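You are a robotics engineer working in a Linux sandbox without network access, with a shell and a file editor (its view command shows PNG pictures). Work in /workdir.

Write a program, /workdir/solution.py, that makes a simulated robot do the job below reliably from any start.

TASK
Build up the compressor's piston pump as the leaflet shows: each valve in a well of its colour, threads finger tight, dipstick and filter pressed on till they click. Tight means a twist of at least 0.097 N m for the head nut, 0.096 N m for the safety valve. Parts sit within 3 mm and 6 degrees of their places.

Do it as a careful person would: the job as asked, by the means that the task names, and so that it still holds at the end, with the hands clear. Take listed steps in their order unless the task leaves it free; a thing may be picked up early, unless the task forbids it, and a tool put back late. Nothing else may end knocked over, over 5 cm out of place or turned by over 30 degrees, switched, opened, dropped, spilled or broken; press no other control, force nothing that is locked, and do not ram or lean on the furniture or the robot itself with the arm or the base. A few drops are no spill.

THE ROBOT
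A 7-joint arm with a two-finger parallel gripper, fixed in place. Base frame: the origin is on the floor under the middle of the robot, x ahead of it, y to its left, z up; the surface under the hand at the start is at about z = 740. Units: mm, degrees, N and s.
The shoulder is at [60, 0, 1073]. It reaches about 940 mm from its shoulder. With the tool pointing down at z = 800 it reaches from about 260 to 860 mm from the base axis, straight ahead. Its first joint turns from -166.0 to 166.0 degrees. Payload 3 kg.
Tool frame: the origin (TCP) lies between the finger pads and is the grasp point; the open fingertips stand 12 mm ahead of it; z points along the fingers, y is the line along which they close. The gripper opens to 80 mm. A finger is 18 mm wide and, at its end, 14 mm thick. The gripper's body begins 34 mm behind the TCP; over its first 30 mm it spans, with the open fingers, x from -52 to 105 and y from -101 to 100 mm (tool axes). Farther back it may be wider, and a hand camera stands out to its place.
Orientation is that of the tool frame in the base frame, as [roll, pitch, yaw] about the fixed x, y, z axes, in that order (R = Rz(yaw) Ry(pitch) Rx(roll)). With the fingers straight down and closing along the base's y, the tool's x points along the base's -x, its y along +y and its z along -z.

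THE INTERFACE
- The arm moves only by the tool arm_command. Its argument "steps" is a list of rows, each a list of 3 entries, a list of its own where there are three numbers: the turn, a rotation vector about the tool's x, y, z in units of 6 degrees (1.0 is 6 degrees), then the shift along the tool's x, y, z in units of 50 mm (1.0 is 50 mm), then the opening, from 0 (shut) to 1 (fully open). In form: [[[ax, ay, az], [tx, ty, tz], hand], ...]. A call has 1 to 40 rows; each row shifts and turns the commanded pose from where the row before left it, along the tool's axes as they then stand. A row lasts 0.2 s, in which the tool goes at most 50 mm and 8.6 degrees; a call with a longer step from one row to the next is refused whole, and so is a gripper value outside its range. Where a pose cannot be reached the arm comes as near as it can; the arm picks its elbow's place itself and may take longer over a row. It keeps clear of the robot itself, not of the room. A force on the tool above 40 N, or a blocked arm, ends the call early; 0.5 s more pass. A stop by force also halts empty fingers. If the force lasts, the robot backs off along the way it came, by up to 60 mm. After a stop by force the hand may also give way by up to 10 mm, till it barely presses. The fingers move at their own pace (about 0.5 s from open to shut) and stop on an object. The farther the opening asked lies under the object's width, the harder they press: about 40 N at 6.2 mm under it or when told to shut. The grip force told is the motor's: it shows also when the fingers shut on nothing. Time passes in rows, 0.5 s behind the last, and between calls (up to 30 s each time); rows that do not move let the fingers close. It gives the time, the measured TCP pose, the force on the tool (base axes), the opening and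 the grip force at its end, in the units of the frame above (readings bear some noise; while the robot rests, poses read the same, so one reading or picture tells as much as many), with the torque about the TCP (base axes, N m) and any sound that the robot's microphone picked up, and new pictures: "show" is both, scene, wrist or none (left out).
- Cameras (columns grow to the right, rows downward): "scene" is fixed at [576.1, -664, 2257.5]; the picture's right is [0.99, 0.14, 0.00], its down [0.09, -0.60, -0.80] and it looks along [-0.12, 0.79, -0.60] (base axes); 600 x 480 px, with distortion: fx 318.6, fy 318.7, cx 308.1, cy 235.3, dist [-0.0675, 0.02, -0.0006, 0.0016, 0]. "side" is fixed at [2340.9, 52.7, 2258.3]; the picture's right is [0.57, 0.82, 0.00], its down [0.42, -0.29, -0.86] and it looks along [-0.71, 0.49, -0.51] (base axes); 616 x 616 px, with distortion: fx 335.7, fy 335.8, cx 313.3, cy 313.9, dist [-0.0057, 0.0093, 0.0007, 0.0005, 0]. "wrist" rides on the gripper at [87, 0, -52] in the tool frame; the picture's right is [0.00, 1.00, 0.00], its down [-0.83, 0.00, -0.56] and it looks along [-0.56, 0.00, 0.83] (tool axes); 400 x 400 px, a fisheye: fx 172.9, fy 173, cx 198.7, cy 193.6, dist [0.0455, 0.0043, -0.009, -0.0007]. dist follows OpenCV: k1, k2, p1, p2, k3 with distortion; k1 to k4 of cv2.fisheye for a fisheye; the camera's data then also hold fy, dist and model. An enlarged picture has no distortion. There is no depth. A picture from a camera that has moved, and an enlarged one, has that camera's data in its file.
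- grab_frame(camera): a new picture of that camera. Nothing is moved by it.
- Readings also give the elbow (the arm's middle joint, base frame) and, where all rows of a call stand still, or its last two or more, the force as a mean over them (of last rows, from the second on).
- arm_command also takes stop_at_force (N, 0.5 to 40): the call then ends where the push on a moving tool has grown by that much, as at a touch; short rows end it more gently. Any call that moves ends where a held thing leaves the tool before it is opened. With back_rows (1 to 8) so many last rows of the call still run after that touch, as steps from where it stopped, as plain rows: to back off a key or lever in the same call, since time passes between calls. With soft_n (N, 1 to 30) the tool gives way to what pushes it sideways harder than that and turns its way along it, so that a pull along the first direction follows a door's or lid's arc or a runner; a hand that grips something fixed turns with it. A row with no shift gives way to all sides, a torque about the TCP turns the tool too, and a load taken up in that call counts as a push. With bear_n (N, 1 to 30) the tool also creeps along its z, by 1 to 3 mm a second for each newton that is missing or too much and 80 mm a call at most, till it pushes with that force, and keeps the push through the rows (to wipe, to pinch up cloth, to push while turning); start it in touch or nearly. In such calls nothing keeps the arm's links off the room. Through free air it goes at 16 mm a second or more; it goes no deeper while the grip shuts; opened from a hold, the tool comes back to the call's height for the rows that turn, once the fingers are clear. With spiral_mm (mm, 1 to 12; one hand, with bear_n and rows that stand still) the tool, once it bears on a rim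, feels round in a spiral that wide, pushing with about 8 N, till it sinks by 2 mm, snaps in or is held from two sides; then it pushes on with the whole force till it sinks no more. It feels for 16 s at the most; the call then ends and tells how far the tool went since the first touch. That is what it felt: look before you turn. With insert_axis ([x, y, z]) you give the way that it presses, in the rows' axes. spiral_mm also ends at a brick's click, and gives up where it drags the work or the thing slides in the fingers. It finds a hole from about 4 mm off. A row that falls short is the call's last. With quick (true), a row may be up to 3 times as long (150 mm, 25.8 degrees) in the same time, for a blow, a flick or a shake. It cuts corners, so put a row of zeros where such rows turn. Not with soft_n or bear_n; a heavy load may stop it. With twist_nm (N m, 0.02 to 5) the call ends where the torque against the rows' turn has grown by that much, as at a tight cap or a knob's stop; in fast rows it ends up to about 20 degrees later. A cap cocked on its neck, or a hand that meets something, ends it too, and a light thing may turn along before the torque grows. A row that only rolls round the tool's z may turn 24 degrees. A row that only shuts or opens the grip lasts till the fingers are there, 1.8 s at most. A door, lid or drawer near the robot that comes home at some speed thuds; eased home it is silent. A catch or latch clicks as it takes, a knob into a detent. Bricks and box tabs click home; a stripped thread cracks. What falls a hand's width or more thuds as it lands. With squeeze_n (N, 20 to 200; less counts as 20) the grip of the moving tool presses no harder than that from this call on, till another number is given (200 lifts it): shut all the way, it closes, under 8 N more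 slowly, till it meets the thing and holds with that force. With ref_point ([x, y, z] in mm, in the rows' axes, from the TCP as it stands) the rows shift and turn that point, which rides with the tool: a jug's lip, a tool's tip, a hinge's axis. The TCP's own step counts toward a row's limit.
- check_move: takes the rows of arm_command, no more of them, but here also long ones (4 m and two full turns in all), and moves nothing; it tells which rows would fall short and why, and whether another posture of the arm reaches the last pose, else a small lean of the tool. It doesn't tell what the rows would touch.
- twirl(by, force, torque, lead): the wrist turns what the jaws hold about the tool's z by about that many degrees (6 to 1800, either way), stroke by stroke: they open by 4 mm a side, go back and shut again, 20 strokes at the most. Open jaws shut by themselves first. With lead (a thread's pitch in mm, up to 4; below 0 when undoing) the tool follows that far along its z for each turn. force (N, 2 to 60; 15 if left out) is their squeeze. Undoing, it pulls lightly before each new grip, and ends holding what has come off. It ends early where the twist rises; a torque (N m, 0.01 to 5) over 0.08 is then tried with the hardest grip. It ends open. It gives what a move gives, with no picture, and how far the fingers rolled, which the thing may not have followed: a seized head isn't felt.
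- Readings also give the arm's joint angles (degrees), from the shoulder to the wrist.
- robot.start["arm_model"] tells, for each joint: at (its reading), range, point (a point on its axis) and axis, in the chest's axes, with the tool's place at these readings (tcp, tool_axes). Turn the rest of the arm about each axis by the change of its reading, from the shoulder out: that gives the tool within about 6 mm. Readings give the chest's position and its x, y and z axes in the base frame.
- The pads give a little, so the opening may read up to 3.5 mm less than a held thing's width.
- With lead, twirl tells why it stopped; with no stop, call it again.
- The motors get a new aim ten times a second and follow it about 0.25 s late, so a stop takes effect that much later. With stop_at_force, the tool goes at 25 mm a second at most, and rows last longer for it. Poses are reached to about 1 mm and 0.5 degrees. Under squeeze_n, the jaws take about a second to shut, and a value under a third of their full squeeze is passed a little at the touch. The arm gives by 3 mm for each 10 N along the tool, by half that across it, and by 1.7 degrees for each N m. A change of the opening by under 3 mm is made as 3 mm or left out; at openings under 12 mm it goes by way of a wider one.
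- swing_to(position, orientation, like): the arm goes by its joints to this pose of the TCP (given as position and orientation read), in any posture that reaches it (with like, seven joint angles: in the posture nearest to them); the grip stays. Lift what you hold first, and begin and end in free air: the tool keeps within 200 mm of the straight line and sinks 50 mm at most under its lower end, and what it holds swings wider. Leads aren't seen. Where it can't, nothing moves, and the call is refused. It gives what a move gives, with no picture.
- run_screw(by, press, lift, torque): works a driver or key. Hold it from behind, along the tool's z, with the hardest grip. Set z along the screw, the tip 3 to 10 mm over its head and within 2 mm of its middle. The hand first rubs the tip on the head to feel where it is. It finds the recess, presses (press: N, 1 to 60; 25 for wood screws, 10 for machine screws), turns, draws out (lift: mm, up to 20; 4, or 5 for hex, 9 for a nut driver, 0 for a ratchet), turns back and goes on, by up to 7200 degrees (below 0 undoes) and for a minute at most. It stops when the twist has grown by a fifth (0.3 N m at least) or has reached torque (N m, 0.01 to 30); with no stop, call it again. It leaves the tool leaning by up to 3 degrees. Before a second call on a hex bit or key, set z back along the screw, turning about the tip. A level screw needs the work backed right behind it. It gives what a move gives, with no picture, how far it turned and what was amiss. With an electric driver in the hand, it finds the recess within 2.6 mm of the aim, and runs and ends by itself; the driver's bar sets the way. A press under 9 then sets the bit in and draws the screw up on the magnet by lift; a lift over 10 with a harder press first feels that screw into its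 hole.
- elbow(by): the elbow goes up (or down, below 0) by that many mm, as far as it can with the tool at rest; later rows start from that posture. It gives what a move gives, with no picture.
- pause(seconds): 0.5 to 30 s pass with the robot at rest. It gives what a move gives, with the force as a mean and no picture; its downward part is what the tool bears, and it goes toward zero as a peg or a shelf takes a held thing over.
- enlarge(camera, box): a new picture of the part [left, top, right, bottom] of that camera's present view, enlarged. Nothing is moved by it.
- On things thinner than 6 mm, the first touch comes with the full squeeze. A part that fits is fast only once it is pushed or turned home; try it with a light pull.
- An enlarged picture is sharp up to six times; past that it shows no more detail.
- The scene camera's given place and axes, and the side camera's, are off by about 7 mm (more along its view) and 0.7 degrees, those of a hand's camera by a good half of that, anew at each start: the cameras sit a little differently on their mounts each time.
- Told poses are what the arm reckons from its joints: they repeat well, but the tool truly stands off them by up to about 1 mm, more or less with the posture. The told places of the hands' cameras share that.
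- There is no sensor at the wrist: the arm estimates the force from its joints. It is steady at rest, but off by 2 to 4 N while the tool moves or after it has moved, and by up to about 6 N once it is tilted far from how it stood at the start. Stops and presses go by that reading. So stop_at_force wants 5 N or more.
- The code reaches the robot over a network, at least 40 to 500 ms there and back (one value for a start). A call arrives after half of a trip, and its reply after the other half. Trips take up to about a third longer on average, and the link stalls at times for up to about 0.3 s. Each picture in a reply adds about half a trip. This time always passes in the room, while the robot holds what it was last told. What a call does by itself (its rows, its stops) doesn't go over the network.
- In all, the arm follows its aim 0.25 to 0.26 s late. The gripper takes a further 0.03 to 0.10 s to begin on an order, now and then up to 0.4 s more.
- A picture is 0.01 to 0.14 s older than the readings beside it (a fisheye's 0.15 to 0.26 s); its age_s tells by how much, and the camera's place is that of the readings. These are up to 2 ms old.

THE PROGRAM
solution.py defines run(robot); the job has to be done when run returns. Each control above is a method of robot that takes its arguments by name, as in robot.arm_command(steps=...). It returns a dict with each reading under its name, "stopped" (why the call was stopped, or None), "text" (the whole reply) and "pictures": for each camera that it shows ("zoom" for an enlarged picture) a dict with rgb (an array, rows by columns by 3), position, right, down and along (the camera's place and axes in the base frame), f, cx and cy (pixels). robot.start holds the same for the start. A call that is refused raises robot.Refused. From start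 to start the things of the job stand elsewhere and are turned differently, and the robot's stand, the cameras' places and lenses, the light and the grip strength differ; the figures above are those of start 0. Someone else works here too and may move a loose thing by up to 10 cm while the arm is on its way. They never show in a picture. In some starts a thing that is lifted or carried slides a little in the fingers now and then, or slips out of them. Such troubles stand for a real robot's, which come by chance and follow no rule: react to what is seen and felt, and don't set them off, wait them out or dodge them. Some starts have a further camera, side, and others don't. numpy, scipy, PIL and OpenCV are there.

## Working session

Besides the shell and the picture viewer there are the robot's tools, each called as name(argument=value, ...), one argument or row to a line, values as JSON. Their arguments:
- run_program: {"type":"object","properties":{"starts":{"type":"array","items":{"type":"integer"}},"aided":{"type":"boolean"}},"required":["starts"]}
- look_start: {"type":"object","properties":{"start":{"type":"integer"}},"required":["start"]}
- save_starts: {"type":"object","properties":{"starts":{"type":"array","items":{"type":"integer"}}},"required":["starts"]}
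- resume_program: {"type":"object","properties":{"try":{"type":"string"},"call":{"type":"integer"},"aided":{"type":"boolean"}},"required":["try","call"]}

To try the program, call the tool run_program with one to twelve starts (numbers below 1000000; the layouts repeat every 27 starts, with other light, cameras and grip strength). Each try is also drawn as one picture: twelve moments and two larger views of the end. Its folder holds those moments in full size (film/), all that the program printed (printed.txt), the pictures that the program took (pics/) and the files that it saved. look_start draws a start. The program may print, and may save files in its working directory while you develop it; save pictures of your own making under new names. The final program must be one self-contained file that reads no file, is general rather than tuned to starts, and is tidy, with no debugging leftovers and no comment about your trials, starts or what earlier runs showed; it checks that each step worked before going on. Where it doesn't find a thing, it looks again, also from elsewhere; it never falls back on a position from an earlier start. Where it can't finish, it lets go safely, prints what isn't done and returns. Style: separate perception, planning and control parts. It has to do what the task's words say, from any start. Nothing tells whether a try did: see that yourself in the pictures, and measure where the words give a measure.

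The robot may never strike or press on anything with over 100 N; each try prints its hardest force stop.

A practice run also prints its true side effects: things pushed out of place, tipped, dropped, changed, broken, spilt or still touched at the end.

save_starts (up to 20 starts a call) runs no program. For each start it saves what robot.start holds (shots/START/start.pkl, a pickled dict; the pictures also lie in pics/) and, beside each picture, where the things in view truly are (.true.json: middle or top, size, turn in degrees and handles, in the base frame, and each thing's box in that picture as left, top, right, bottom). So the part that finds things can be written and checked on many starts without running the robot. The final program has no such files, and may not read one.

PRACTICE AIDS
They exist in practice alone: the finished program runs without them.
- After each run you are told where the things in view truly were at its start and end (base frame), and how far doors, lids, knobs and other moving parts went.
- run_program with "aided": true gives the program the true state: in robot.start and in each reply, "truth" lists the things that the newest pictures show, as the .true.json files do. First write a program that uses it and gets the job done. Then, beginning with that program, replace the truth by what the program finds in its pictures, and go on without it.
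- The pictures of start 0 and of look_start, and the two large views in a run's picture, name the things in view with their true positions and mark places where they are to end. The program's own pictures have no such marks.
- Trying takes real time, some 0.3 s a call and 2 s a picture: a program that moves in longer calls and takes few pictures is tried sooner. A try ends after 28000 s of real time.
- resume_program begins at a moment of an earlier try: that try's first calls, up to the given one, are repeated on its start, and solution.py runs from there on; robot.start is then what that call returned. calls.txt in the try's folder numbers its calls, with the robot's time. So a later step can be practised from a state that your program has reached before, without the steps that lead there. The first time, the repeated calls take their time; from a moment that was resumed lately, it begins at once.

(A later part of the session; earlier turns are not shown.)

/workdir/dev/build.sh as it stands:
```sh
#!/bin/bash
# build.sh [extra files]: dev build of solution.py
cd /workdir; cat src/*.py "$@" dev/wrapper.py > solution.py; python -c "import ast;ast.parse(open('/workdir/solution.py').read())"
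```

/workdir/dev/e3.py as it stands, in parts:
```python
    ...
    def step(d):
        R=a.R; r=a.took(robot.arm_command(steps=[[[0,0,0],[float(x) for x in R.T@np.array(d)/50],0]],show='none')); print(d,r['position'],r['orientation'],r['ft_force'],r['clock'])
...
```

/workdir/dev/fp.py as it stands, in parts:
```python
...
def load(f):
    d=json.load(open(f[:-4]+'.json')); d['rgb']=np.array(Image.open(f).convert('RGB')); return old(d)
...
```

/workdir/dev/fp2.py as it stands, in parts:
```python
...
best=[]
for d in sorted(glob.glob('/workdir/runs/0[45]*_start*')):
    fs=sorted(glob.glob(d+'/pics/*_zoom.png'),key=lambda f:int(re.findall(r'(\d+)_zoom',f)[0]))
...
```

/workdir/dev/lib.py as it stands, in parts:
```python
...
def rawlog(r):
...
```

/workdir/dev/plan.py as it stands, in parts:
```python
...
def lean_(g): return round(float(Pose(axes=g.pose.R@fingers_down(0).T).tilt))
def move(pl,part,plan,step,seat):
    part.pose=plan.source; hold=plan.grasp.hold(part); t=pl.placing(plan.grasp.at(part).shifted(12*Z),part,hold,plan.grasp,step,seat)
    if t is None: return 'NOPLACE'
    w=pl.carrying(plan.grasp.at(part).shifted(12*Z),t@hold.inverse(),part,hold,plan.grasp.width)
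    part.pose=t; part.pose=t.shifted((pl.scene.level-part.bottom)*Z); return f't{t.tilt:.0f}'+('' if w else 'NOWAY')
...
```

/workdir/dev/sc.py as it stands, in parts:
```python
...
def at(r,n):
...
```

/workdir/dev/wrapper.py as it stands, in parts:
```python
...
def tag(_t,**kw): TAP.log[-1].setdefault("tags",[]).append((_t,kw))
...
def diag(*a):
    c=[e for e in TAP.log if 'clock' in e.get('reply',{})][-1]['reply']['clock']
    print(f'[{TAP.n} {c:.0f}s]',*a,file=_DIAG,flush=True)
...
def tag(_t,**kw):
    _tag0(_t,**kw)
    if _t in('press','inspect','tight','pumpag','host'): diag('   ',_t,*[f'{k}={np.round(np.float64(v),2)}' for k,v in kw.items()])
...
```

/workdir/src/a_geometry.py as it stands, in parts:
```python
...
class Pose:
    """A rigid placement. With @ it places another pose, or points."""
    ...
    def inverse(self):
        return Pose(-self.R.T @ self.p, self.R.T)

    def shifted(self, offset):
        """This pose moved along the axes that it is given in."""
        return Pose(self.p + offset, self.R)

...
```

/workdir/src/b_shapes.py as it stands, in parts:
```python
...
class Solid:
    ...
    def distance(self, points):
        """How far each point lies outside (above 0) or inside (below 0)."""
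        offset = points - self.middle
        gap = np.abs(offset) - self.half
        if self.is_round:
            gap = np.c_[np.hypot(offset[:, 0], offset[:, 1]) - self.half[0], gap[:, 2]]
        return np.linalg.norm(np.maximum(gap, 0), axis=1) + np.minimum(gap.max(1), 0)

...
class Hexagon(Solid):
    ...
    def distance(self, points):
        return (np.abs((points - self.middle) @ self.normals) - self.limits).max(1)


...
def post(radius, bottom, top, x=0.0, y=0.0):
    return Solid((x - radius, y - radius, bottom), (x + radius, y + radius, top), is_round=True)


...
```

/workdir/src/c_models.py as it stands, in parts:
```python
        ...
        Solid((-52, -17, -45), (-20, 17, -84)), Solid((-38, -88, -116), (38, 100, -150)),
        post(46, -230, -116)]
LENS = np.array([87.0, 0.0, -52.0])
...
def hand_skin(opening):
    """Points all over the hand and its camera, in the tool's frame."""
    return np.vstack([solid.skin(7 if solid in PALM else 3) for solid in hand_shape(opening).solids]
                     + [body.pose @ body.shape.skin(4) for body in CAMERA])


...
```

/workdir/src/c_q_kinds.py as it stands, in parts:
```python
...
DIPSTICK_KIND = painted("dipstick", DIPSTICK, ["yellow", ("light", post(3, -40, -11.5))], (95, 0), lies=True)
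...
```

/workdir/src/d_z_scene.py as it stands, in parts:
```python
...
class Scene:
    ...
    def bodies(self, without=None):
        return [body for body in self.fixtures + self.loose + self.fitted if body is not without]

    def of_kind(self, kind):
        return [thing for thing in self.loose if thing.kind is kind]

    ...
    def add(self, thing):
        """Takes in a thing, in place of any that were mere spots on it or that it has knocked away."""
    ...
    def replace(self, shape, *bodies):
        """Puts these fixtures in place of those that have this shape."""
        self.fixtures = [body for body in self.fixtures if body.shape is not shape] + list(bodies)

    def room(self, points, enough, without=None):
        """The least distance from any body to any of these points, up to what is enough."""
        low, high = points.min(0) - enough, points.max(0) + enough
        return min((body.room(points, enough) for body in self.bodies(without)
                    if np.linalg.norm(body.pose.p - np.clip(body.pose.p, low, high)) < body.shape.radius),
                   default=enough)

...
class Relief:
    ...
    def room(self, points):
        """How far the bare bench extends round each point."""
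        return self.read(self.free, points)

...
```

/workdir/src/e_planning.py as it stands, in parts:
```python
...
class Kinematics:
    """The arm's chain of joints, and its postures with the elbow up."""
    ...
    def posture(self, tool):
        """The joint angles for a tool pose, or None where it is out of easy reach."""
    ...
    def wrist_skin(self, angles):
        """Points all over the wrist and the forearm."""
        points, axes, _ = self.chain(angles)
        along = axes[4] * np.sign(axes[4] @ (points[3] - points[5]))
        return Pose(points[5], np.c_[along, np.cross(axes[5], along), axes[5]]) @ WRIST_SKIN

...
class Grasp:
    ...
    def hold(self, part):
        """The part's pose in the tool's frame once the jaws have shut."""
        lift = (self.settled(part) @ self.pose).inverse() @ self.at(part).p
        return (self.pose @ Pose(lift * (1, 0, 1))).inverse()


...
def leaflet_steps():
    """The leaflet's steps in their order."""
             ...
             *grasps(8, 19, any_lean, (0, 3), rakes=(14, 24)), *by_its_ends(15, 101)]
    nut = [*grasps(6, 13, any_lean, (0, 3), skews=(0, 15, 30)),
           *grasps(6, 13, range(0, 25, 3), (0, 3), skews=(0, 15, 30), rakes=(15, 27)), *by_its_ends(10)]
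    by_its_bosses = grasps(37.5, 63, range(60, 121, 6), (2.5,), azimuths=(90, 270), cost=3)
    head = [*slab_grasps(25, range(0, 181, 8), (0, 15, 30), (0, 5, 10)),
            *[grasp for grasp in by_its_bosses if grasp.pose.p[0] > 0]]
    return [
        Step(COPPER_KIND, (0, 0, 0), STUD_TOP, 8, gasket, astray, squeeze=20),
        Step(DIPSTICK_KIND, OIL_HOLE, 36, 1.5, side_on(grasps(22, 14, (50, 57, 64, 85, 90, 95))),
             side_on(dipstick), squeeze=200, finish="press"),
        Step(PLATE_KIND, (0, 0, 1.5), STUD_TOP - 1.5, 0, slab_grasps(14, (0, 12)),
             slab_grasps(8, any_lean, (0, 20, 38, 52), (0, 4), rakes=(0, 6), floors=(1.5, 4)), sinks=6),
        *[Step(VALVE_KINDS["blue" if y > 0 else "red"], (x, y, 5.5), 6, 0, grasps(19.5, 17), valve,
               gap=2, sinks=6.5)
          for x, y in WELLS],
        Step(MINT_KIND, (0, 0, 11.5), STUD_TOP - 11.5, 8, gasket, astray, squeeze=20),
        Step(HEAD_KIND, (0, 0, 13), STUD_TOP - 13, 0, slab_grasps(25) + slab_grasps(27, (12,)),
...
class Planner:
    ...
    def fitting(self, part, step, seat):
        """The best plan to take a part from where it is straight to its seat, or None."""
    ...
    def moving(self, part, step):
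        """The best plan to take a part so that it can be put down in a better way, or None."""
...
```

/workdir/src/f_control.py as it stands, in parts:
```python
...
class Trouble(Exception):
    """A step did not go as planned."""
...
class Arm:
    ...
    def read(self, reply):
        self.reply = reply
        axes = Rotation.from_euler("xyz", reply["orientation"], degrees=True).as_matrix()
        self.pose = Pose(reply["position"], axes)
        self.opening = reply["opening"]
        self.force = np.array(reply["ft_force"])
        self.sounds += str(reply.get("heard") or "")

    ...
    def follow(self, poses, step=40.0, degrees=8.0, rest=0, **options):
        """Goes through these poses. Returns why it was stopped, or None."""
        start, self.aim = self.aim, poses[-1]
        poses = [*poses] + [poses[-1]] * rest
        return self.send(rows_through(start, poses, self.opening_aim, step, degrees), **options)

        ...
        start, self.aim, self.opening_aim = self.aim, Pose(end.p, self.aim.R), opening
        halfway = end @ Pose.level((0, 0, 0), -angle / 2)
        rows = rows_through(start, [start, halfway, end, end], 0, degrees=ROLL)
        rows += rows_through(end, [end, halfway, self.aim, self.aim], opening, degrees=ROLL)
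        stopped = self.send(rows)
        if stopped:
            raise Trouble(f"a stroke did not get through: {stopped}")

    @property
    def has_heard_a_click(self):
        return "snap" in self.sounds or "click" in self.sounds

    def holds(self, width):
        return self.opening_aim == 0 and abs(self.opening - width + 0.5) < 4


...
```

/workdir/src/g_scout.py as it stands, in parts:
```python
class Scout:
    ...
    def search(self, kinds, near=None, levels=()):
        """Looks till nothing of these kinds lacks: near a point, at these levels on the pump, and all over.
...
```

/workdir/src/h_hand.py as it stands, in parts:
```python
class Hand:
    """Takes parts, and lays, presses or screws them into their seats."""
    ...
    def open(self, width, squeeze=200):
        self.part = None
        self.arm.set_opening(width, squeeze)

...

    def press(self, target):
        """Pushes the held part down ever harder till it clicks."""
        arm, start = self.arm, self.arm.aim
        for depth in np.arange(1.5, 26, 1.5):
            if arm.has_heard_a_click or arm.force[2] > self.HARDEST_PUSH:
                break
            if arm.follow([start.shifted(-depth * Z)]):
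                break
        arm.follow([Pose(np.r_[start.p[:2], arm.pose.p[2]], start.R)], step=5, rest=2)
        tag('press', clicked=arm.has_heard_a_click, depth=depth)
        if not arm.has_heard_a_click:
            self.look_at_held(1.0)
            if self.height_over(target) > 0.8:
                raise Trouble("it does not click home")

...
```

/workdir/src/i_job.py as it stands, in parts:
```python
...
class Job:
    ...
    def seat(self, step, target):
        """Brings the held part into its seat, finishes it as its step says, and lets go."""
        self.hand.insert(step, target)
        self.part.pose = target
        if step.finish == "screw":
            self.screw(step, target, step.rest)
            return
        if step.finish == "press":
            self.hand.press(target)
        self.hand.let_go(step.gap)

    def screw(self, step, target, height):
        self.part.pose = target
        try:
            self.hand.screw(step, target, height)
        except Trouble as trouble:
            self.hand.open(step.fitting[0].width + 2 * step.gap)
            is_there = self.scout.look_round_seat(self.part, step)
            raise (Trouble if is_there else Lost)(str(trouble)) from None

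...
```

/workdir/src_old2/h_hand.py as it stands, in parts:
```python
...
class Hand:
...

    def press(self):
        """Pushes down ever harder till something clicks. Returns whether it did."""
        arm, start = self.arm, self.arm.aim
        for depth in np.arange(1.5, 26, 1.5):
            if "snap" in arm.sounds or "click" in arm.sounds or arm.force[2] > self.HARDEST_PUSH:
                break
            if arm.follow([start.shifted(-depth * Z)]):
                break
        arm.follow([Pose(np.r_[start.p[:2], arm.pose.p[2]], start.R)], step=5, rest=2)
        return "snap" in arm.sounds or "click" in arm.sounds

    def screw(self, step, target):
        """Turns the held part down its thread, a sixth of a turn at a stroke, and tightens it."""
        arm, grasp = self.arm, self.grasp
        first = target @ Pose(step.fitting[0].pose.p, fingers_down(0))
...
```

View /workdir/view/a.png

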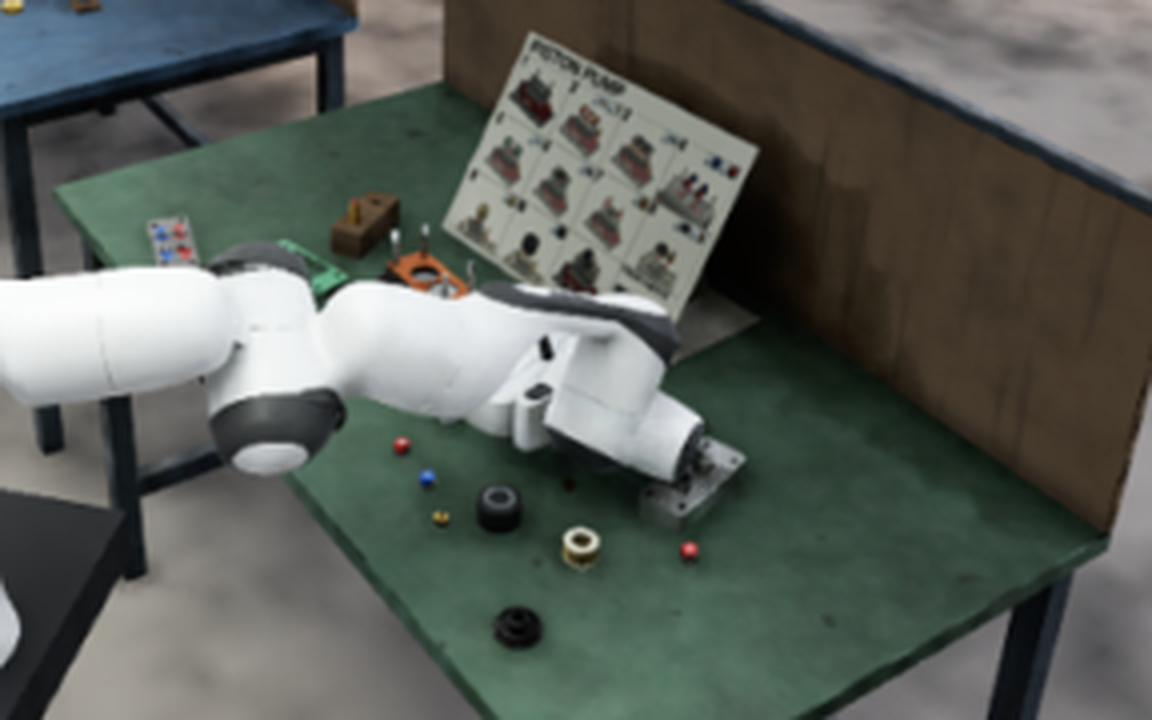

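```bash
cd /workdir && python - <<'E'
import glob,pickle,os,re,numpy as np
for d in sorted(glob.glob('runs/0[3456]*_start*')):
    if not os.path.exists(d+'/log.pkl'): continue
    try: log=pickle.load(open(d+'/log.pkl','rb'))
    except Exception: continue
    for n,e in enumerate(log):
        R=e.get('reply') or {}; t=R.get('text','')
        m=re.search(r'.*leant.*',t)
        if m or 'blocked' in t: print(d[5:],n,e['name'],R['position'],R['orientation'],m and m.group(0),(R.get('stopped') or '')[:70])
E
cat dev/plan.py; sed -n 500,612p src/e_planning.py
```

```text
039_start2 139 arm_command [566.7, 421.1, 819.2] [2.4, -83.9, -61.9] the wrist leant on something, up to 9 N 
039_start2 140 arm_command [566.6, 421.2, 819.0] [2.8, -83.9, -62.2] the wrist leant on something, up to 12 N 
039_start2 141 arm_command [566.6, 421.3, 818.8] [2.6, -83.9, -62.0] the wrist leant on something, up to 14 N 
039_start2 142 arm_command [566.6, 421.4, 818.8] [2.6, -83.9, -61.9] the wrist leant on something, up to 15 N 
039_start2 143 arm_command [566.7, 421.4, 818.6] [3.2, -83.9, -62.5] the wrist leant on something, up to 18 N 
039_start2 144 arm_command [566.6, 421.4, 818.6] [4.6, -83.9, -63.9] the wrist leant on something, up to 21 N 
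039_start2 145 arm_command [566.7, 421.5, 818.5] [5.2, -83.9, -64.4] the wrist leant on something, up to 22 N 
039_start2 146 arm_command [566.7, 421.5, 818.5] [5.6, -83.8, -64.8] the wrist leant on something, up to 26 N 
039_start2 147 arm_command [566.8, 421.6, 818.2] [6.0, -83.8, -65.2] the wrist leant on something, up to 27 N 
039_start2 148 arm_command [566.6, 421.8, 817.4] [7.3, -83.9, -66.3] the wrist leant on something, up to 32 N 
039_start2 149 arm_command [566.4, 421.8, 817.3] [2.7, -84.0, -62.2] the wrist leant on something, up to 27 N 
043_start26 232 arm_command [657.8, 353.4, 762.8] [180.0, -49.3, -59.8] the forearm leant on something, up to 11 N stopped in row 4: the arm was blocked; the commanded pose is now the m
043_start26 233 arm_command [659.2, 352.2, 756.2] [180.0, -49.4, -59.8] the forearm leant on something, up to 12 N 
043_start26 234 arm_command [659.2, 352.2, 756.2] [180.0, -49.4, -59.8] the forearm leant on something, up to 5 N 
043_start6 186 arm_command [499.1, 495.6, 837.7] [7.0, -84.9, -35.6] the wrist leant on something, up to 36 N stopped in row 9: the arm was blocked (hand on something outside); the
043_start6 188 arm_command [499.7, 495.2, 884.3] [7.6, -84.9, -36.2] the wrist leant on something, up to 4 N 
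045_start56 150 arm_command [566.6, 422.0, 819.0] [1.2, -84.5, -61.6] the wrist leant on something, up to 5 N 
045_start56 151 arm_command [566.5, 421.8, 818.9] [2.4, -84.5, -62.8] the wrist leant on something, up to 7 N 
045_start56 152 arm_command [566.6, 422.0, 818.7] [2.0, -84.5, -62.3] the wrist leant on something, up to 7 N 
045_start56 153 arm_command [566.6, 422.0, 818.7] [3.2, -84.5, -63.4] the wrist leant on something, up to 9 N 
045_start56 154 arm_command [566.5, 421.9, 818.6] [5.1, -84.3, -65.5] the wrist leant on something, up to 14 N 
045_start56 155 arm_command [566.5, 422.1, 818.6] [5.4, -84.3, -65.9] the wrist leant on something, up to 17 N 
045_start56 156 arm_command [566.5, 422.1, 818.6] [5.9, -84.3, -66.3] the wrist leant on something, up to 18 N 
045_start56 157 arm_command [566.5, 422.1, 818.6] [6.3, -84.3, -66.6] the wrist leant on something, up to 20 N 
045_start56 158 arm_command [566.5, 422.1, 818.5] [7.2, -84.2, -67.4] the wrist leant on something, up to 21 N 
045_start56 159 arm_command [566.6, 422.1, 818.5] [7.6, -84.2, -67.8] the wrist leant on something, up to 23 N 
045_start56 160 arm_command [566.6, 422.2, 818.4] [8.2, -84.1, -68.4] the wrist leant on something, up to 26 N 
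045_start56 161 arm_command [566.6, 422.3, 818.4] [8.5, -84.1, -68.5] the wrist leant on something, up to 28 N 
045_start56 162 arm_command [566.6, 422.3, 818.3] [8.7, -84.1, -68.7] the wrist leant on something, up to 29 N 
045_start56 163 arm_command [566.2, 422.1, 817.3] [10.4, -84.1, -70.3] the wrist leant on something, up to 39 N 
045_start56 164 arm_command [566.1, 422.0, 817.1] [5.3, -83.9, -65.3] the wrist leant on something, up to 37 N stopped in row 3: the arm was blocked; the commanded pose is now the m
049_start62 543 arm_command [605.9, 396.6, 799.6] [-177.5, -74.6, -2.5] the wrist leant on something, up to 43 N stopped in row 5: the arm was blocked (hand on something outside); the
049_start62 544 arm_command [607.1, 396.7, 798.9] [-176.5, -74.6, -3.5] the wrist leant on something, up to 45 N stopped in row 4: the arm was blocked (hand on something outside); the
049_start62 545 arm_command [607.2, 396.8, 799.2] [-176.6, -74.6, -3.6] the wrist leant on something, up to 15 N 
049_start62 546 arm_command [606.7, 397.9, 853.3] [-176.5, -74.6, -3.5] the wrist leant on something, up to 5 N 
055_start218 148 arm_command [566.4, 421.8, 817.1] [3.8, -84.6, -64.0] the wrist leant on something, up to 10 N 
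from lib import *
import time
SC=pickle.load(open('/workdir/dev/scenes2.pkl','rb')); KN={k.name:k for k in BENCH_KINDS}
def scene_of(s):
    d=SC[s]; sc=Scene(); sc.pump=Body(PUMP,Pose(*d['pump'])); sc.fixtures.append(sc.pump); sc.level=sc.pump.pose.p[2]-DECK_HEIGHT
    for n,p,R in d['things']:
        if n in KN: sc.add(Thing(KN[n].shape,Pose(p,R),KN[n]))
        elif n=='block2': sc.fixtures.append(Body(BLOCK,Pose(p,R)))
        else:
            v=[q for m,q,_ in d['things'] if m=='safety valve'][0]; po=min(alike(Pose(p,R),180),key=lambda a:apart(a@(0,-30,0),v)); sc.fixtures.append(Body(BLOCK,po@Pose(-30*Y)))
    sc.bench=np.unpackbits(d['bench']).reshape(1000,1000)
    return sc,Planner(Kinematics(d['start']),sc)
def lean_(g): return round(float(Pose(axes=g.pose.R@fingers_down(0).T).tilt))
def move(pl,part,plan,step,seat):
    part.pose=plan.source; hold=plan.grasp.hold(part); t=pl.placing(plan.grasp.at(part).shifted(12*Z),part,hold,plan.grasp,step,seat)
    if t is None: return 'NOPLACE'
    w=pl.carrying(plan.grasp.at(part).shifted(12*Z),t@hold.inverse(),part,hold,plan.grasp.width)
    part.pose=t; part.pose=t.shifted((pl.scene.level-part.bottom)*Z); return f't{t.tilt:.0f}'+('' if w else 'NOWAY')
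def dry(s):
    sc,pl=scene_of(s); J=Job.__new__(Job); J.scene=sc; J.planner=pl; out=[]; t0=time.time(); tc=0
    for part,step in pl.awkward(leaflet_steps()):
        plan=pl.moving(part,step); out.append(f"[{step.kind.name.split()[-1]} r{radius_of(part.pose.p):.0f} "+(f"{lean_(plan.grasp)} c{plan.grasp.cost:.0f} {move(pl,part,plan,step,J.seat_of(step))}]" if plan else "no]"))
    for step in leaflet_steps():
        seat=J.seat_of(step); txt=''; part=None
        for _ in range(5):
            if not sc.of_kind(step.kind): txt+='missing'; break
            part,plan=J.choose(sc.of_kind(step.kind),step,seat)
            if plan is None:
                way=pl.nudging(part)
                if way is None: txt+=f'FAIL(r{radius_of(part.pose.p):.0f} {(sc.pump.pose.inverse()@part.pose.p)[:2].round()})'; break
                txt+=f'DRAG(r{radius_of(part.pose.p):.0f})'; part.pose=part.pose.shifted(.7*way.shift); continue
            if plan.target:
                txt+=str(lean_(plan.grasp) or ''); part.pose=plan.source; hold=plan.grasp.hold(part); t1=time.time()
                if not pl.carrying(plan.grasp.at(part).shifted(12*Z),plan.target.shifted((step.entry+10)*Z)@hold.inverse(),part,hold,plan.grasp.width): txt+='NOWAY'
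                tc+=time.time()-t1; break
            txt+=f'mv{lean_(plan.grasp)}(r{radius_of(part.pose.p):.0f})'+move(pl,part,plan,step,seat)
        if part: part.pose=seat; sc.loose.remove(part); sc.fitted.append(part)
        if txt: out.append(step.kind.name.split()[-1]+':'+txt)
    return f"{s} {time.time()-t0:.0f}s ({tc:.0f}) "+' '.join(out)
if __name__=='__main__':
    from multiprocessing import Pool
    for r in Pool(2).imap(dry,[int(a) for a in sys.argv[1:]] or sorted(SC)): print(r,flush=True)
                if best >= merit - cost + self.BEST:
                    continue
                tool = Pose(point + aside * unit(axes[:, 0]), axes) @ Pose(-FINGERTIP * Z)
                tool = tool.shifted((part.bottom + (floor or 0) - (tool @ skin)[:, 2].min()) * Z)
                while part.room(tool @ skin, 4) < (4 if floor else 0.5):
                    tool = tool.shifted(-4 * unit(shift) if floor else 2 * Z)
                rating = self.rate_for_work(tool, 2, part)
                if rating is not None and best < merit - cost + rating and all(
                        self.rate(tool.shifted(share * shift), 2, part) for share in (1, 0.6, 0.3)):
                    best, nudge = merit - cost + rating, Nudge(tool, shift, bears=not floor)
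        return nudge

    def awkward(self, steps):
        """The parts, each with its step, that could not go straight to their seats in their turn."""
        scene = copy.copy(self.scene)
        scene.loose, scene.fitted = list(scene.loose), list(scene.fitted)
        ahead, found = Planner(self.kinematics, scene), []
        for step in steps:
            seat = scene.pump.pose @ Pose(step.seat)
            parts = scene.of_kind(step.kind)
            part = next((part for part in parts if ahead.fitting(part, step, seat)), None)
            if parts and part is None:
                part = parts[0]
                found.append((part, step))
            scene.loose = [other for other in scene.loose if other is not part]
            scene.fitted.append(Thing(step.kind.shape, seat, step.kind))
        return found

    def carrying(self, start, goal, part, hold, width):
        """A way for the hand and what it holds, or None.

        It keeps low up to some point, and from there on high enough for the rest. Of such ways it
        is the one on which a part that slips out would come to the least harm.
        """
        skin = np.vstack([hand_skin(width), hold @ part.shape.skin(4)])
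        outline = hold @ part.shape.skin(np.inf)
        tight, wide = Relief(self.scene, part), Relief(self.scene, part, 10)

        def harm(way):
            points = np.array([tool @ outline for tool in way])
            risks = tight.risk(points.reshape(-1, 3)).reshape(len(way), -1).mean(1)
            middles = points.mean(1)
            lengths = np.linalg.norm(np.diff(middles, axis=0), axis=1)
            return lengths @ ((middles[:, 2] - self.scene.level) * (1 + 4 * risks))[1:]

        def climb(tool, height):
            heights = np.linspace(tool.p[2], height, 2 + int(abs(height - tool.p[2]) / 20))
            return [Pose((*tool.p[:2], z), tool.R) for z in heights[1:-1]]

        def by_way_of(stop, heights_of):
            low, high = poses_between(start, stop), poses_between(stop, goal)
            heights = heights_of(low + high)
            if None in heights:
                return None
            heights = minimum_filter1d(maximum_filter1d(heights, 7), 5)
            rest = np.maximum.accumulate(heights[len(low):][::-1])[::-1]
            low = [Pose((*tool.p[:2], z), tool.R) for tool, z in zip(low, heights)]
            high = [Pose((*tool.p[:2], z), tool.R) for tool, z in zip(high, rest)]
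            return [start, *climb(start, heights[0]), *low, *climb(low[-1], rest[0]), *high]

        def roughly(route):
            return [tool.p[2] + wide.depth(tool @ outline) + self.HEADROOM for tool in route]

        def exactly(route):
            return [self.lowest(tool, skin, wide if k else tight) for k, tool in enumerate(route)]

        spots = goal.p + dots(range(-315, 316, 45), range(-315, 316, 45), 0)
        spots = spots[tight.room(spots + goal.R @ outline.mean(0)) > 35]
        stops = [Pose(spot, goal.R) for spot in (goal.p, start.p, *spots)]
        stops.sort(key=lambda stop: harm(by_way_of(stop, roughly)))
        ways = filter(None, (by_way_of(stop, exactly) for stop in stops[:8] + [goal]))
        return next(filter(self.kinematics.is_smooth, sorted(ways, key=harm)), None)

    def lowest(self, tool, skin, relief):
        """The least height at which the tool and the wrist are clear and in reach here, or None."""
        tool = tool.shifted((relief.depth(tool @ skin) + self.HEADROOM) * Z)
        for _ in range(6):
            angles = self.kinematics.posture(tool)
            lift = 25 if angles is None else relief.depth(self.kinematics.wrist_skin(angles)) + self.HEADROOM
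            if lift < 1:
                return tool.p[2]
            tool = tool.shifted(lift * Z)
        return None

    def viewpoint(self, target, mount, twist=0.0):
        """A pose, high up, from which the hand camera looks down on a point of the bench."""
        rated = []
        for azimuth in bearing(target - SHOULDER) + np.arange(-90, 181, 45):
            for lean in (34, 24, 12, 0, -12):
                axes = fingers_down(azimuth) @ turn(lean * Y)
                along, offset = axes @ mount.R[:, 2], axes @ mount.p
                distance = max(390, (ALOFT + offset[2] - target[2]) / -along[2])
                tool = Pose(target - distance * along - offset, axes)
                if radius_of(tool.p) <= ALOFT_RADIUS:
                    rated.append((lean - abs(wrap(twist_of(tool) - twist)) / 12, tool))
        rated.sort(key=lambda pair: -pair[0])
        return next((tool for _, tool in rated if self.rate(tool, FULL_OPENING, least=10)), None)

    def closeups(self, thing):
        """Up to two poses from which the hand camera sees a thing well, each from another side."""
        points = thing.middle + (thing.corners() - thing.middle) * (1, 1, 0) + 4 * Z
        rated = []
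        angle, radius = bearing(thing.middle - SHOULDER), radius_of(thing.middle)
        for twist, height, lean in itertools.product(range(0, 360, 30), (80, 130, 190), (0, 22, -15)):
            tool = polar_pose(angle, radius, thing.middle[2], twist, lean) @ Pose(-height * Z)
            rating = self.rate(tool, FULL_OPENING, least=10)
            if rating:
                hidden = self.scene.covers(points, tool @ LENS, thing)
                rated.append((rating - 30 * hidden.mean() - height / 30 - abs(lean) / 3, tool))
        first = best_of(rated)[1]
        second = best_of((rating + min(tool.angle_to(first), 90) / 5, tool)
                         for rating, tool in rated if tool.angle_to(first) > 45)[1]
        return [tool for tool in (first, second) if tool]
```

```bash
cd /workdir && cp -r src src_old13 && sed -i 's/post(46, -230, -116)\]/post(46, -292, -116)]/' src/c_models.py && cat > dev/wr.py <<'E'
from sc import *
nm=lambda b:[n for n,v in globals().items() if v is b.shape][:1]
for r,n in(('039.2',139),('039.2',148),('043.26',232),('043.6',186),('045.56',150),('045.56',164),('049.62',543),('055.218',148)):
    log=rawlog(r); R=log[n]['reply']; K=Kinematics(log[0]['reply'])
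    tool=Pose(R['position'],Rotation.from_euler('xyz',R['orientation'],degrees=True).as_matrix()); ang=np.array(R['joint angles'])
    T=next(log[m]['reply']['truth'] for m in range(n,-1,-1) if (log[m].get('reply') or {}).get('truth') and len(log[m]['reply']['truth'])>8) if log[0]['reply'].get('truth') else None
    try: sc,pl,_=at(r,n)
    except Exception as e: print(r,e); continue
    skin=hand_skin(14); rear=skin[skin[:,2]<-150]; w=K.wrist_skin(ang); plan=K.posture(tool)
    out=[]
    for name,pts in(('rear',tool@rear),('wrist',w),('planned',K.wrist_skin(plan) if plan is not None else w)):
        b=min(sc.bodies(),key=lambda b:b.distance(pts).min()); d=b.distance(pts)
        out.append(f"{name} {nm(b)} {d.min():.0f} at {(tool.inverse()@pts[d.argmin()]).round()} floor {pts[:,2].min()-sc.level:.0f}")
    print(r,n,'j3 %.0f'%ang[2],*out,sep='\n    ')
E
python dev/wr.py
```

```text
039.2
    139
    j3 30
    rear ['ELEMENT'] -8 at [ -37.  -27. -285.] floor 2
    wrist ['ELEMENT'] 52 at [   9.  -66. -238.] floor 57
    planned ['ELEMENT'] 55 at [  14.  -66. -239.] floor 61
039.2
    148
    j3 30
    rear ['ELEMENT'] -8 at [ -35.  -30. -285.] floor 1
    wrist ['ELEMENT'] 49 at [   9.  -66. -239.] floor 54
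    planned ['ELEMENT'] 53 at [  14.  -66. -239.] floor 59
043.26
    232
    j3 -36
    rear ['LEAFLET'] 66 at [ -27.  -37. -157.] floor 89
    wrist ['PUMP'] -2 at [ -56.  159. -255.] floor 64
    planned ['PUMP'] 12 at [ -35.  151. -257.] floor 89
043.6
    186
    j3 10
    rear ['HEAD'] -4 at [ -27.   37. -278.] floor 26
    wrist ['HEAD'] 51 at [  -6.  -64. -232.] floor 68
    planned ['HEAD'] 52 at [  -7.  -62. -227.] floor 68
045.56
    150
    j3 23
    rear ['ELEMENT'] -9 at [ -40.  -23. -285.] floor 5
    wrist ['ELEMENT'] 59 at [  11.  -65. -237.] floor 62
    planned ['ELEMENT'] 61 at [  14.  -66. -238.] floor 64
045.56
    164
    j3 24
    rear ['ELEMENT'] -11 at [ -35.  -30. -292.] floor 0
    wrist ['ELEMENT'] 55 at [  11.  -66. -237.] floor 57
    planned ['ELEMENT'] 57 at [  15.  -66. -238.] floor 60
049.62
    543
    j3 -41
    rear ['DIPSTICK'] -2 at [ -37.  -27. -251.] floor 57
    wrist ['PUMP'] 65 at [  59.  -40. -244.] floor 133
    planned ['COVER'] 75 at [  -8.  134. -197.] floor 103
055.218
    148
    j3 30
    rear ['ELEMENT'] -9 at [ -37.  -27. -292.] floor 4
    wrist ['ELEMENT'] 55 at [   8.  -66. -237.] floor 57
    planned ['ELEMENT'] 59 at [  14.  -65. -238.] floor 62
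```

```bash
cd /workdir && python - <<'E'
p='src/c_models.py'; s=open(p).read()
s=s.replace("post(46, -292, -116)]","post(46, -230, -116), post(49, -294, -230)]"); open(p,'w').write(s)
p='src/h_hand.py'; s=open(p).read()
old=s[s.index("    def press(self, target):"):s.index("    def screw(self, step, target, height):")]
new='''    def press(self):
        """Pushes the held part down ever harder till it clicks."""
        arm, start = self.arm, self.arm.aim
        for depth in np.arange(1.5, 26, 1.5):
            if arm.has_heard_a_click or arm.force[2] > self.HARDEST_PUSH:
                break
            if arm.follow([start.shifted(-depth * Z)]) or arm.is_leaning:
                break
        arm.follow([Pose(np.r_[start.p[:2], arm.pose.p[2]], start.R)], step=5, rest=2)
        tag('press', clicked=arm.has_heard_a_click, depth=depth)
        if not arm.has_heard_a_click:
            raise Trouble("it does not click home")

'''
s=s.replace(old,new); open(p,'w').write(s)
p='src/i_job.py'; s=open(p).read(); s=s.replace("self.hand.press(target)","self.hand.press()"); open(p,'w').write(s)
p='src/f_control.py'; s=open(p).read()
s=s.replace('''    def holds(self, width):''','''    @property
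    def is_leaning(self):
        """Whether one of the arm's links has just been felt to bear on something."""
        return "leant on" in self.reply["text"]

    def holds(self, width):'''); open(p,'w').write(s)
E
export OMP_NUM_THREADS=1 OPENBLAS_NUM_THREADS=1; grep -n "press" dev/wrapper.py; python -c "
import pickle;print(sorted(pickle.load(open('dev/scenes2.pkl','rb'))))"; cd dev; time timeout 570 python plan.py > /tmp/plan_new.txt 2>&1; cut -c1-260 /tmp/plan_new.txt
```

```text
5:np.set_printoptions(precision=2,suppress=True,linewidth=200)
43:    if _t in('press','inspect','tight','pumpag','host'): diag('   ',_t,*[f'{k}={np.round(np.float64(v),2)}' for k,v in kw.items()])
[0, 1, 2, 3, 4, 5, 7, 8, 9, 10, 11, 12, 13, 14, 15]
0 27s (10) [nut r667 6 c0 t0] dipstick:95
1 63s (10) [valve r832 12 c1 t0] [nut r671 6 c2 t0] [nut r478 18 c6 t0NOWAY] dipstick:85
2 77s (13) [valve r802 0 c5 t0] dipstick:90 plate:12 head:12
3 29s (12) [valve r818 6 c1 t0] dipstick:90
4 48s (15) [nut r843 18 c2 t0] [nut r570 18 c2 t0] dipstick:90
5 34s (10) [valve r822 12 c0 t0] dipstick:95
7 24s (9) [base r610 6 c0 t0] dipstick:90
8 33s (8) [dipstick r603 126 c5 t94] [nut r676 24 c0 t0] dipstick:90
9 59s (10) [dipstick r542 126 c5 t94] [plate r711 0 c5 t0] dipstick:90
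10 27s (11) [base r673 6 c0 t0] dipstick:90 valve:7
11 26s (11) dipstick:90
12 58s (11) [valve r513 18 c3 t0] [base r668 6 c0 t0] dipstick:90
13 158s (21) [dipstick r557 126 c5 t94] [plate r808 6 c6 t0] [nut r827 6 c14 t0] [nut r564 12 c0 t0] [element r807 6 c2 t0] dipstick:85
14 157s (12) [plate r872 no] [valve r234 24 c0 t0NOWAY] [valve r238 24 c0 t0] dipstick:95 plate:DRAG(r872)12
15 27s (11) dipstick:90
real	7m18.621s
user	13m55.217s
sys	0m0.725s
```

```bash
cd /workdir/dev && cat > plan3.py <<'E'
from sc import *
import os,plan
def runs():
    out={}
    for d in sorted(glob.glob('/workdir/runs/0[45]*_start*')):
        if os.path.exists(d+'/log.pkl') and int(os.path.basename(d)[:3])>=46 and os.path.getsize(d+'/log.pkl')>3e5: out[int(d.split('start')[1])%27]=os.path.basename(d).replace('_start','.')
    return out
def job(a):
    lay,r=a; log=rawlog(r); n=next(n for n,e in enumerate(log) if any(t=='scene' for t,_ in e.get('tags',[])))
    sc,pl,steps=at(r,n); step=leaflet_steps()[1]; seat=sc.pump.pose@Pose(step.seat); part=sc.of_kind(DIPSTICK_KIND)[0]; txt=''
    for _ in range(3):
        p=pl.fitting(part,step,seat)
        if p:
            part.pose=p.source; tool=p.target@p.grasp.hold(part).inverse(); sk=hand_skin(14); rear=tool@sk[sk[:,2]<-150]
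            return f'{lay} {r} {txt} lean {plan.lean_(p.grasp)} rear room {sc.room(rear,60,part):.0f} floor {rear[:,2].min()-sc.level:.0f}'
        p=pl.moving(part,step)
        if not p: return f'{lay} {r} FAIL'
        txt+='mv '+plan.move(pl,part,p,step,seat)
    return f'{lay} {r} {txt} LOOP'
if __name__=='__main__':
    from multiprocessing import Pool
    for x in Pool(2).imap(job,sorted(runs().items())): print(x,flush=True)
E
export OMP_NUM_THREADS=1 OPENBLAS_NUM_THREADS=1; time timeout 500 python plan3.py
```

```text
0 049.54  lean 95 rear room 14 floor 2
1 049.55  lean 85 rear room 7 floor 45
2 056.218  lean 90 rear room 9 floor 28
3 046.57  lean 95 rear room 21 floor 2
4 049.58  lean 90 rear room 13 floor 28
5 056.221  lean 95 rear room 18 floor 2
6 056.222 mv t94 lean 90 rear room 12 floor 28
7 056.223  lean 90 rear room 15 floor 28
8 049.62 mv t94 lean 95 rear room 13 floor 2
9 049.63 mv t94 lean 64 rear room 60 floor 104
10 050.64  lean 95 rear room 47 floor 2
11 050.65  lean 90 rear room 19 floor 28
13 050.67 mv t94 lean 85 rear room 37 floor 45
14 056.203  lean 95 rear room 21 floor 2
17 050.71  lean 85 rear room 23 floor 45
19 050.73 mv t94 lean 90 rear room 22 floor 28
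20 050.74  lean 95 rear room 12 floor 2
21 050.75  lean 95 rear room 15 floor 2
22 050.76 mv t94 lean 64 rear room 60 floor 104
23 050.77 mv t94 lean 64 rear room 60 floor 104
24 056.240  lean 90 rear room 17 floor 28
25 056.214 mv t94 lean 85 rear room 13 floor 45
26 049.53  lean 90 rear room 40 floor 28
real	0m47.332s
user	1m14.570s
sys	0m0.818s
```

```bash
cd /workdir && sed -i 's/(50, 57, 64, 85, 90, 95)/(50, 57, 64, 78, 85, 90)/' src/e_planning.py && cd dev && export OMP_NUM_THREADS=1 OPENBLAS_NUM_THREADS=1; time timeout 500 python plan3.py
```

```text
0 049.54  lean 90 rear room 25 floor 28
1 049.55  lean 85 rear room 7 floor 45
2 056.218  lean 90 rear room 9 floor 28
3 046.57  lean 90 rear room 37 floor 28
4 049.58  lean 90 rear room 13 floor 28
5 056.221  lean 90 rear room 30 floor 28
6 056.222 mv t94 lean 90 rear room 12 floor 28
7 056.223  lean 90 rear room 15 floor 28
8 049.62 mv t94 lean 90 rear room 17 floor 28
9 049.63 mv t94 lean 64 rear room 60 floor 104
10 050.64  lean 90 rear room 13 floor 28
11 050.65  lean 90 rear room 19 floor 28
13 050.67 mv t94 lean 85 rear room 37 floor 45
14 056.203  lean 90 rear room 18 floor 28
17 050.71  lean 85 rear room 23 floor 45
19 050.73 mv t94 lean 90 rear room 22 floor 28
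20 050.74 mv t94 lean 90 rear room 13 floor 28
21 050.75  lean 64 rear room 53 floor 104
22 050.76 mv t94 lean 64 rear room 60 floor 104
23 050.77 mv t94 lean 64 rear room 60 floor 104
24 056.240  lean 90 rear room 17 floor 28
25 056.214 mv t94 lean 85 rear room 13 floor 45
26 049.53  lean 90 rear room 40 floor 28
real	0m47.045s
user	1m13.:00s
sys	0m0.938s
```

```bash
cd /workdir && sed -i 's/(50, 57, 64, 78, 85, 90)/(50, 57, 64, 85, 90)/' src/e_planning.py && cat > dev/xi.py <<'E'

# ---- dev experiment: the first press on each part is too weak ----
_press=Hand.press; _cut=set()
def _xpress(s):
    k=(s.part.kind.name,id(s))
    if k in _cut: return _press(s)
    _cut.add(k); s.HARDEST_PUSH=4; diag('WEAK PRESS',k[0])
    try: _press(s)
    finally: del s.HARDEST_PUSH
Hand.press=_xpress
E
dev/build.sh dev/xi.py && python -c "import solution; print('ok')"
```

```text
ok
```

run_program(
  starts=[249,218,239,242],
  aided=true,
)

```text
start 249: the program ran to its end; ended at 1600 s after 745 calls; force stops 0; side effects: none; picture: runs/065_start249/film.png
truly, at the start (base frame, mm): copper gasket middle [163.0, 626.0, 755.0], turned -32.0 degrees; valve plate middle [23.0, 731.0, 745.0], turned 118.0 degrees; delivery valve middle [428.0, 383.0, 747.0], turned 125.0 degrees; delivery valve middle [758.0, 283.0, 747.0], turned -27.0 degrees; intake valve middle [567.0, 452.0, 747.0], turned 119.0 degrees; intake valve middle [468.0, 335.0, 747.0], turned -81.0 degrees; head gasket middle [213.0, 708.0, 755.0], turned -32.0 degrees; cylinder head middle [753.0, 385.0, 767.0], turned -119.0 degrees; pleated element middle [578.0, 588.0, 751.0], turned 116.0 degrees; head nut middle [496.0, 278.0, 745.0], turned -5.0 degrees; pump dipstick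 middle [341.0, 775.0, 750.0], turned 152.0 degrees; safety valve middle [265.0, 794.0, 793.0], turned -14.0 degrees; filter base middle [602.0, 144.0, 749.0], turned -72.0 degrees; filter cover middle [555.0, 300.0, 754.0], turned 36.0 degrees; gasket rest middle [188.0, 667.0, 747.0], turned -32.0 degrees
truly, at the end (base frame, mm): copper gasket middle [425.0, 565.0, 853.0], turned -45.0 degrees; valve plate middle [425.0, 566.0, 859.0], turned -45.0 degrees; delivery valve middle [431.0, 543.0, 864.0], turned 114.0 degrees; delivery valve middle [402.0, 571.0, 864.0], turned -21.0 degrees; intake valve middle [420.0, 589.0, 864.0], turned 117.0 degrees; intake valve middle [448.0, 561.0, 864.0], turned -72.0 degrees; head gasket middle [424.0, 565.0, 864.0], turned -45.0 degrees; cylinder head middle [425.0, 565.0, 892.0], turned -45.0 degrees; pleated element middle [413.0, 577.0, 923.0], turned 24.0 degrees; head nut middle [474.0, 543.0, 896.0], turned -3.0 degrees; head nut middle [450.0, 513.0, 896.0], turned 139.0 degrees; pump dipstick middle [493.0, 497.0, 798.0], turned -33.0 degrees; safety valve middle [442.0, 548.0, 918.0], turned -15.0 degrees; filter base middle [413.0, 578.0, 916.0], turned 17.0 degrees; filter cover middle [413.0, 578.0, 926.0], turned 111.0 degrees; leaflet middle [595.0, 802.0, 873.0], turned -41.0 degrees
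The filter element: it cannot be made out between the fingers.
The dipstick: it does not click home.
The filter base: it does not click home.
The filter cover: it does not click home.
cpu 120 s, 745 calls

start 218: the program ran to its end; ended at 1651 s after 826 calls; force stops 0; side effects: none; picture: runs/065_start218/film.png
truly, at the start (base frame, mm): copper gasket middle [223.0, 575.0, 755.0], turned -38.0 degrees; valve plate middle [371.0, 737.0, 745.0], turned -170.0 degrees; delivery valve middle [624.0, 569.0, 747.0], turned -125.0 degrees; delivery valve middle [483.0, 334.0, 747.0], turned 142.0 degrees; intake valve middle [664.0, 322.0, 747.0], turned -16.0 degrees; intake valve middle [763.0, 190.0, 747.0], turned -151.0 degrees; head gasket middle [282.0, 650.0, 755.0], turned -38.0 degrees; cylinder head middle [793.0, 337.0, 767.0], turned 30.0 degrees; pleated element middle [679.0, 162.0, 751.0], turned 74.0 degrees; head nut middle [357.0, 497.0, 745.0], turned 113.0 degrees; head nut middle [562.0, 155.0, 745.0], turned -84.0 degrees; head nut middle [209.0, 469.0, 745.0], turned 46.0 degrees; head nut middle [435.0, 303.0, 745.0], turned 20.0 degrees; pump dipstick middle [403.0, 412.0, 750.0], turned -58.0 degrees; safety valve middle [149.0, 754.0, 793.0], turned -52.0 degrees; filter base middle [706.0, 425.0, 749.0], turned 143.0 degrees
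truly, at the end (base frame, mm): copper gasket middle [495.0, 495.0, 853.0], turned -45.0 degrees; valve plate middle [495.0, 495.0, 859.0], turned -45.0 degrees; delivery valve middle [472.0, 501.0, 864.0], turned -178.0 degrees; delivery valve middle [501.0, 472.0, 864.0], turned 138.0 degrees; intake valve middle [518.0, 489.0, 864.0], turned 1.0 degrees; intake valve middle [489.0, 518.0, 864.0], turned -113.0 degrees; head gasket middle [495.0, 495.0, 864.0], turned -45.0 degrees; cylinder head middle [494.0, 495.0, 892.0], turned -45.0 degrees; pleated element middle [482.0, 507.0, 923.0], turned 105.0 degrees; head nut middle [472.0, 544.0, 896.0], turned -139.0 degrees; head nut middle [521.0, 442.0, 896.0], turned 80.0 degrees; head nut middle [442.0, 521.0, 896.0], turned 150.0 degrees; head nut middle [544.0, 472.0, 896.0], turned 119.0 degrees; pump dipstick middle [564.0, 426.0, 798.0], turned -95.0 degrees; safety valve middle [511.0, 478.0, 918.0], turned 16.0 degrees; filter base middle [482.0, 507.0, 916.0], turned 174.0 degrees
The red valve: it has to be taken another way.
The dipstick: it does not click home.
The red valve: it slipped out of the fingers.
The red valve: it slipped out of the fingers.
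The head gasket: it slipped out of the fingers.
The filter base: it does not click home.
The filter cover: it does not click home.
cpu 184 s, 826 calls

start 239: the program ran to its end; ended at 1903 s after 844 calls; force stops 0; side effects: none; picture: runs/065_start239/film.png
truly, at the start (base frame, mm): copper gasket middle [64.0, 561.0, 755.0], turned -43.0 degrees; valve plate middle [285.0, 670.0, 745.0], turned 30.0 degrees; delivery valve middle [373.0, 313.0, 747.0], turned -77.0 degrees; delivery valve middle [404.0, 209.0, 747.0], turned 133.0 degrees; intake valve middle [618.0, 305.0, 747.0], turned -76.0 degrees; intake valve middle [326.0, 355.0, 747.0], turned 124.0 degrees; head gasket middle [129.0, 632.0, 755.0], turned -43.0 degrees; cylinder head middle [711.0, 344.0, 767.0], turned 116.0 degrees; pleated element middle [495.0, 70.0, 751.0], turned -148.0 degrees; head nut middle [442.0, 179.0, 745.0], turned -48.0 degrees; head nut middle [372.0, 646.0, 745.0], turned 108.0 degrees; head nut middle [499.0, 257.0, 745.0], turned 55.0 degrees; pump dipstick middle [1.0, 532.0, 750.0], turned -155.0 degrees; safety valve middle [192.0, 704.0, 793.0], turned -45.0 degrees; filter base middle [505.0, 365.0, 749.0], turned 110.0 degrees; filter cover middle [565.0, 135.0, 754.0], turned -176.0 degrees
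truly, at the end (base frame, mm): copper gasket middle [353.0, 495.0, 853.0], turned -45.0 degrees; valve plate middle [353.0, 496.0, 859.0], turned -45.0 degrees; delivery valve middle [358.0, 473.0, 864.0], turned -91.0 degrees; delivery valve middle [330.0, 501.0, 864.0], turned 76.0 degrees; intake valve middle [376.0, 491.0, 864.0], turned -36.0 degrees; intake valve middle [347.0, 519.0, 864.0], turned 138.0 degrees; head gasket middle [354.0, 494.0, 864.0], turned -45.0 degrees; cylinder head middle [354.0, 496.0, 892.0], turned -45.0 degrees; pleated element middle [341.0, 508.0, 923.0], turned -103.0 degrees; head nut middle [403.0, 473.0, 896.0], turned 2.0 degrees; head nut middle [331.0, 545.0, 896.0], turned 16.0 degrees; head nut middle [380.0, 442.0, 896.0], turned -156.0 degrees; pump dipstick middle [422.0, 427.0, 798.0], turned 19.0 degrees; safety valve middle [370.0, 479.0, 918.0], turned 45.0 degrees; filter base middle [342.0, 508.0, 916.0], turned 171.0 degrees; filter cover middle [342.0, 508.0, 926.0], turned -87.0 degrees
The head nut: it is not where it was.
The dipstick: it does not click home.
The blue valve: it slipped out of the fingers.
The head nut: it slipped out of the fingers.
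The head nut: it slipped out of the fingers.
The filter base: it does not click home.
The filter cover: it does not click home.
cpu 171 s, 844 calls

start 242: the program ran to its end; ended at 1615 s after 733 calls; force stops 0; side effects: none; picture: runs/065_start242/film.png
truly, at the start (base frame, mm): copper gasket middle [36.0, 575.0, 755.0], turned -56.0 degrees; valve plate middle [175.0, 459.0, 745.0], turned 61.0 degrees; delivery valve middle [573.0, 491.0, 747.0], turned 82.0 degrees; delivery valve middle [452.0, 199.0, 747.0], turned 168.0 degrees; intake valve middle [716.0, 346.0, 747.0], turned 54.0 degrees; intake valve middle [361.0, 172.0, 747.0], turned -165.0 degrees; head gasket middle [116.0, 629.0, 755.0], turned -56.0 degrees; cylinder head middle [474.0, 333.0, 767.0], turned 106.0 degrees; pleated element middle [208.0, 367.0, 751.0], turned -12.0 degrees; head nut middle [231.0, 415.0, 745.0], turned 2.0 degrees; head nut middle [280.0, 373.0, 745.0], turned 6.0 degrees; head nut middle [321.0, 365.0, 745.0], turned -180.0 degrees; pump dipstick middle [223.0, 674.0, 750.0], turned -134.0 degrees; safety valve middle [85.0, 827.0, 793.0], turned -29.0 degrees; filter base middle [495.0, 553.0, 749.0], turned 3.0 degrees; filter cover middle [599.0, 217.0, 754.0], turned 156.0 degrees
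truly, at the end (base frame, mm): copper gasket middle [353.0, 496.0, 853.0], turned -45.0 degrees; valve plate middle [354.0, 495.0, 859.0], turned -45.0 degrees; delivery valve middle [331.0, 501.0, 864.0], turned 73.0 degrees; delivery valve middle [360.0, 472.0, 864.0], turned 180.0 degrees; intake valve middle [378.0, 490.0, 864.0], turned 78.0 degrees; intake valve middle [349.0, 518.0, 864.0], turned -138.0 degrees; head gasket middle [354.0, 495.0, 864.0], turned -45.0 degrees; cylinder head middle [353.0, 495.0, 892.0], turned -45.0 degrees; pleated element middle [341.0, 507.0, 923.0], turned -26.0 degrees; head nut middle [331.0, 544.0, 896.0], turned 71.0 degrees; head nut middle [380.0, 442.0, 896.0], turned -40.0 degrees; head nut middle [403.0, 472.0, 896.0], turned 118.0 degrees; head nut middle [301.0, 521.0, 896.0], turned -20.0 degrees; pump dipstick middle [422.0, 426.0, 798.0], turned -10.0 degrees; safety valve middle [370.0, 478.0, 918.0], turned -14.0 degrees; filter base middle [341.0, 507.0, 916.0], turned 63.0 degrees
The dipstick: it does not click home.
The head gasket: it slipped out of the fingers.
The filter base: it does not click home.
The filter cover: it does not click home.
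cpu 100 s, 733 calls
```

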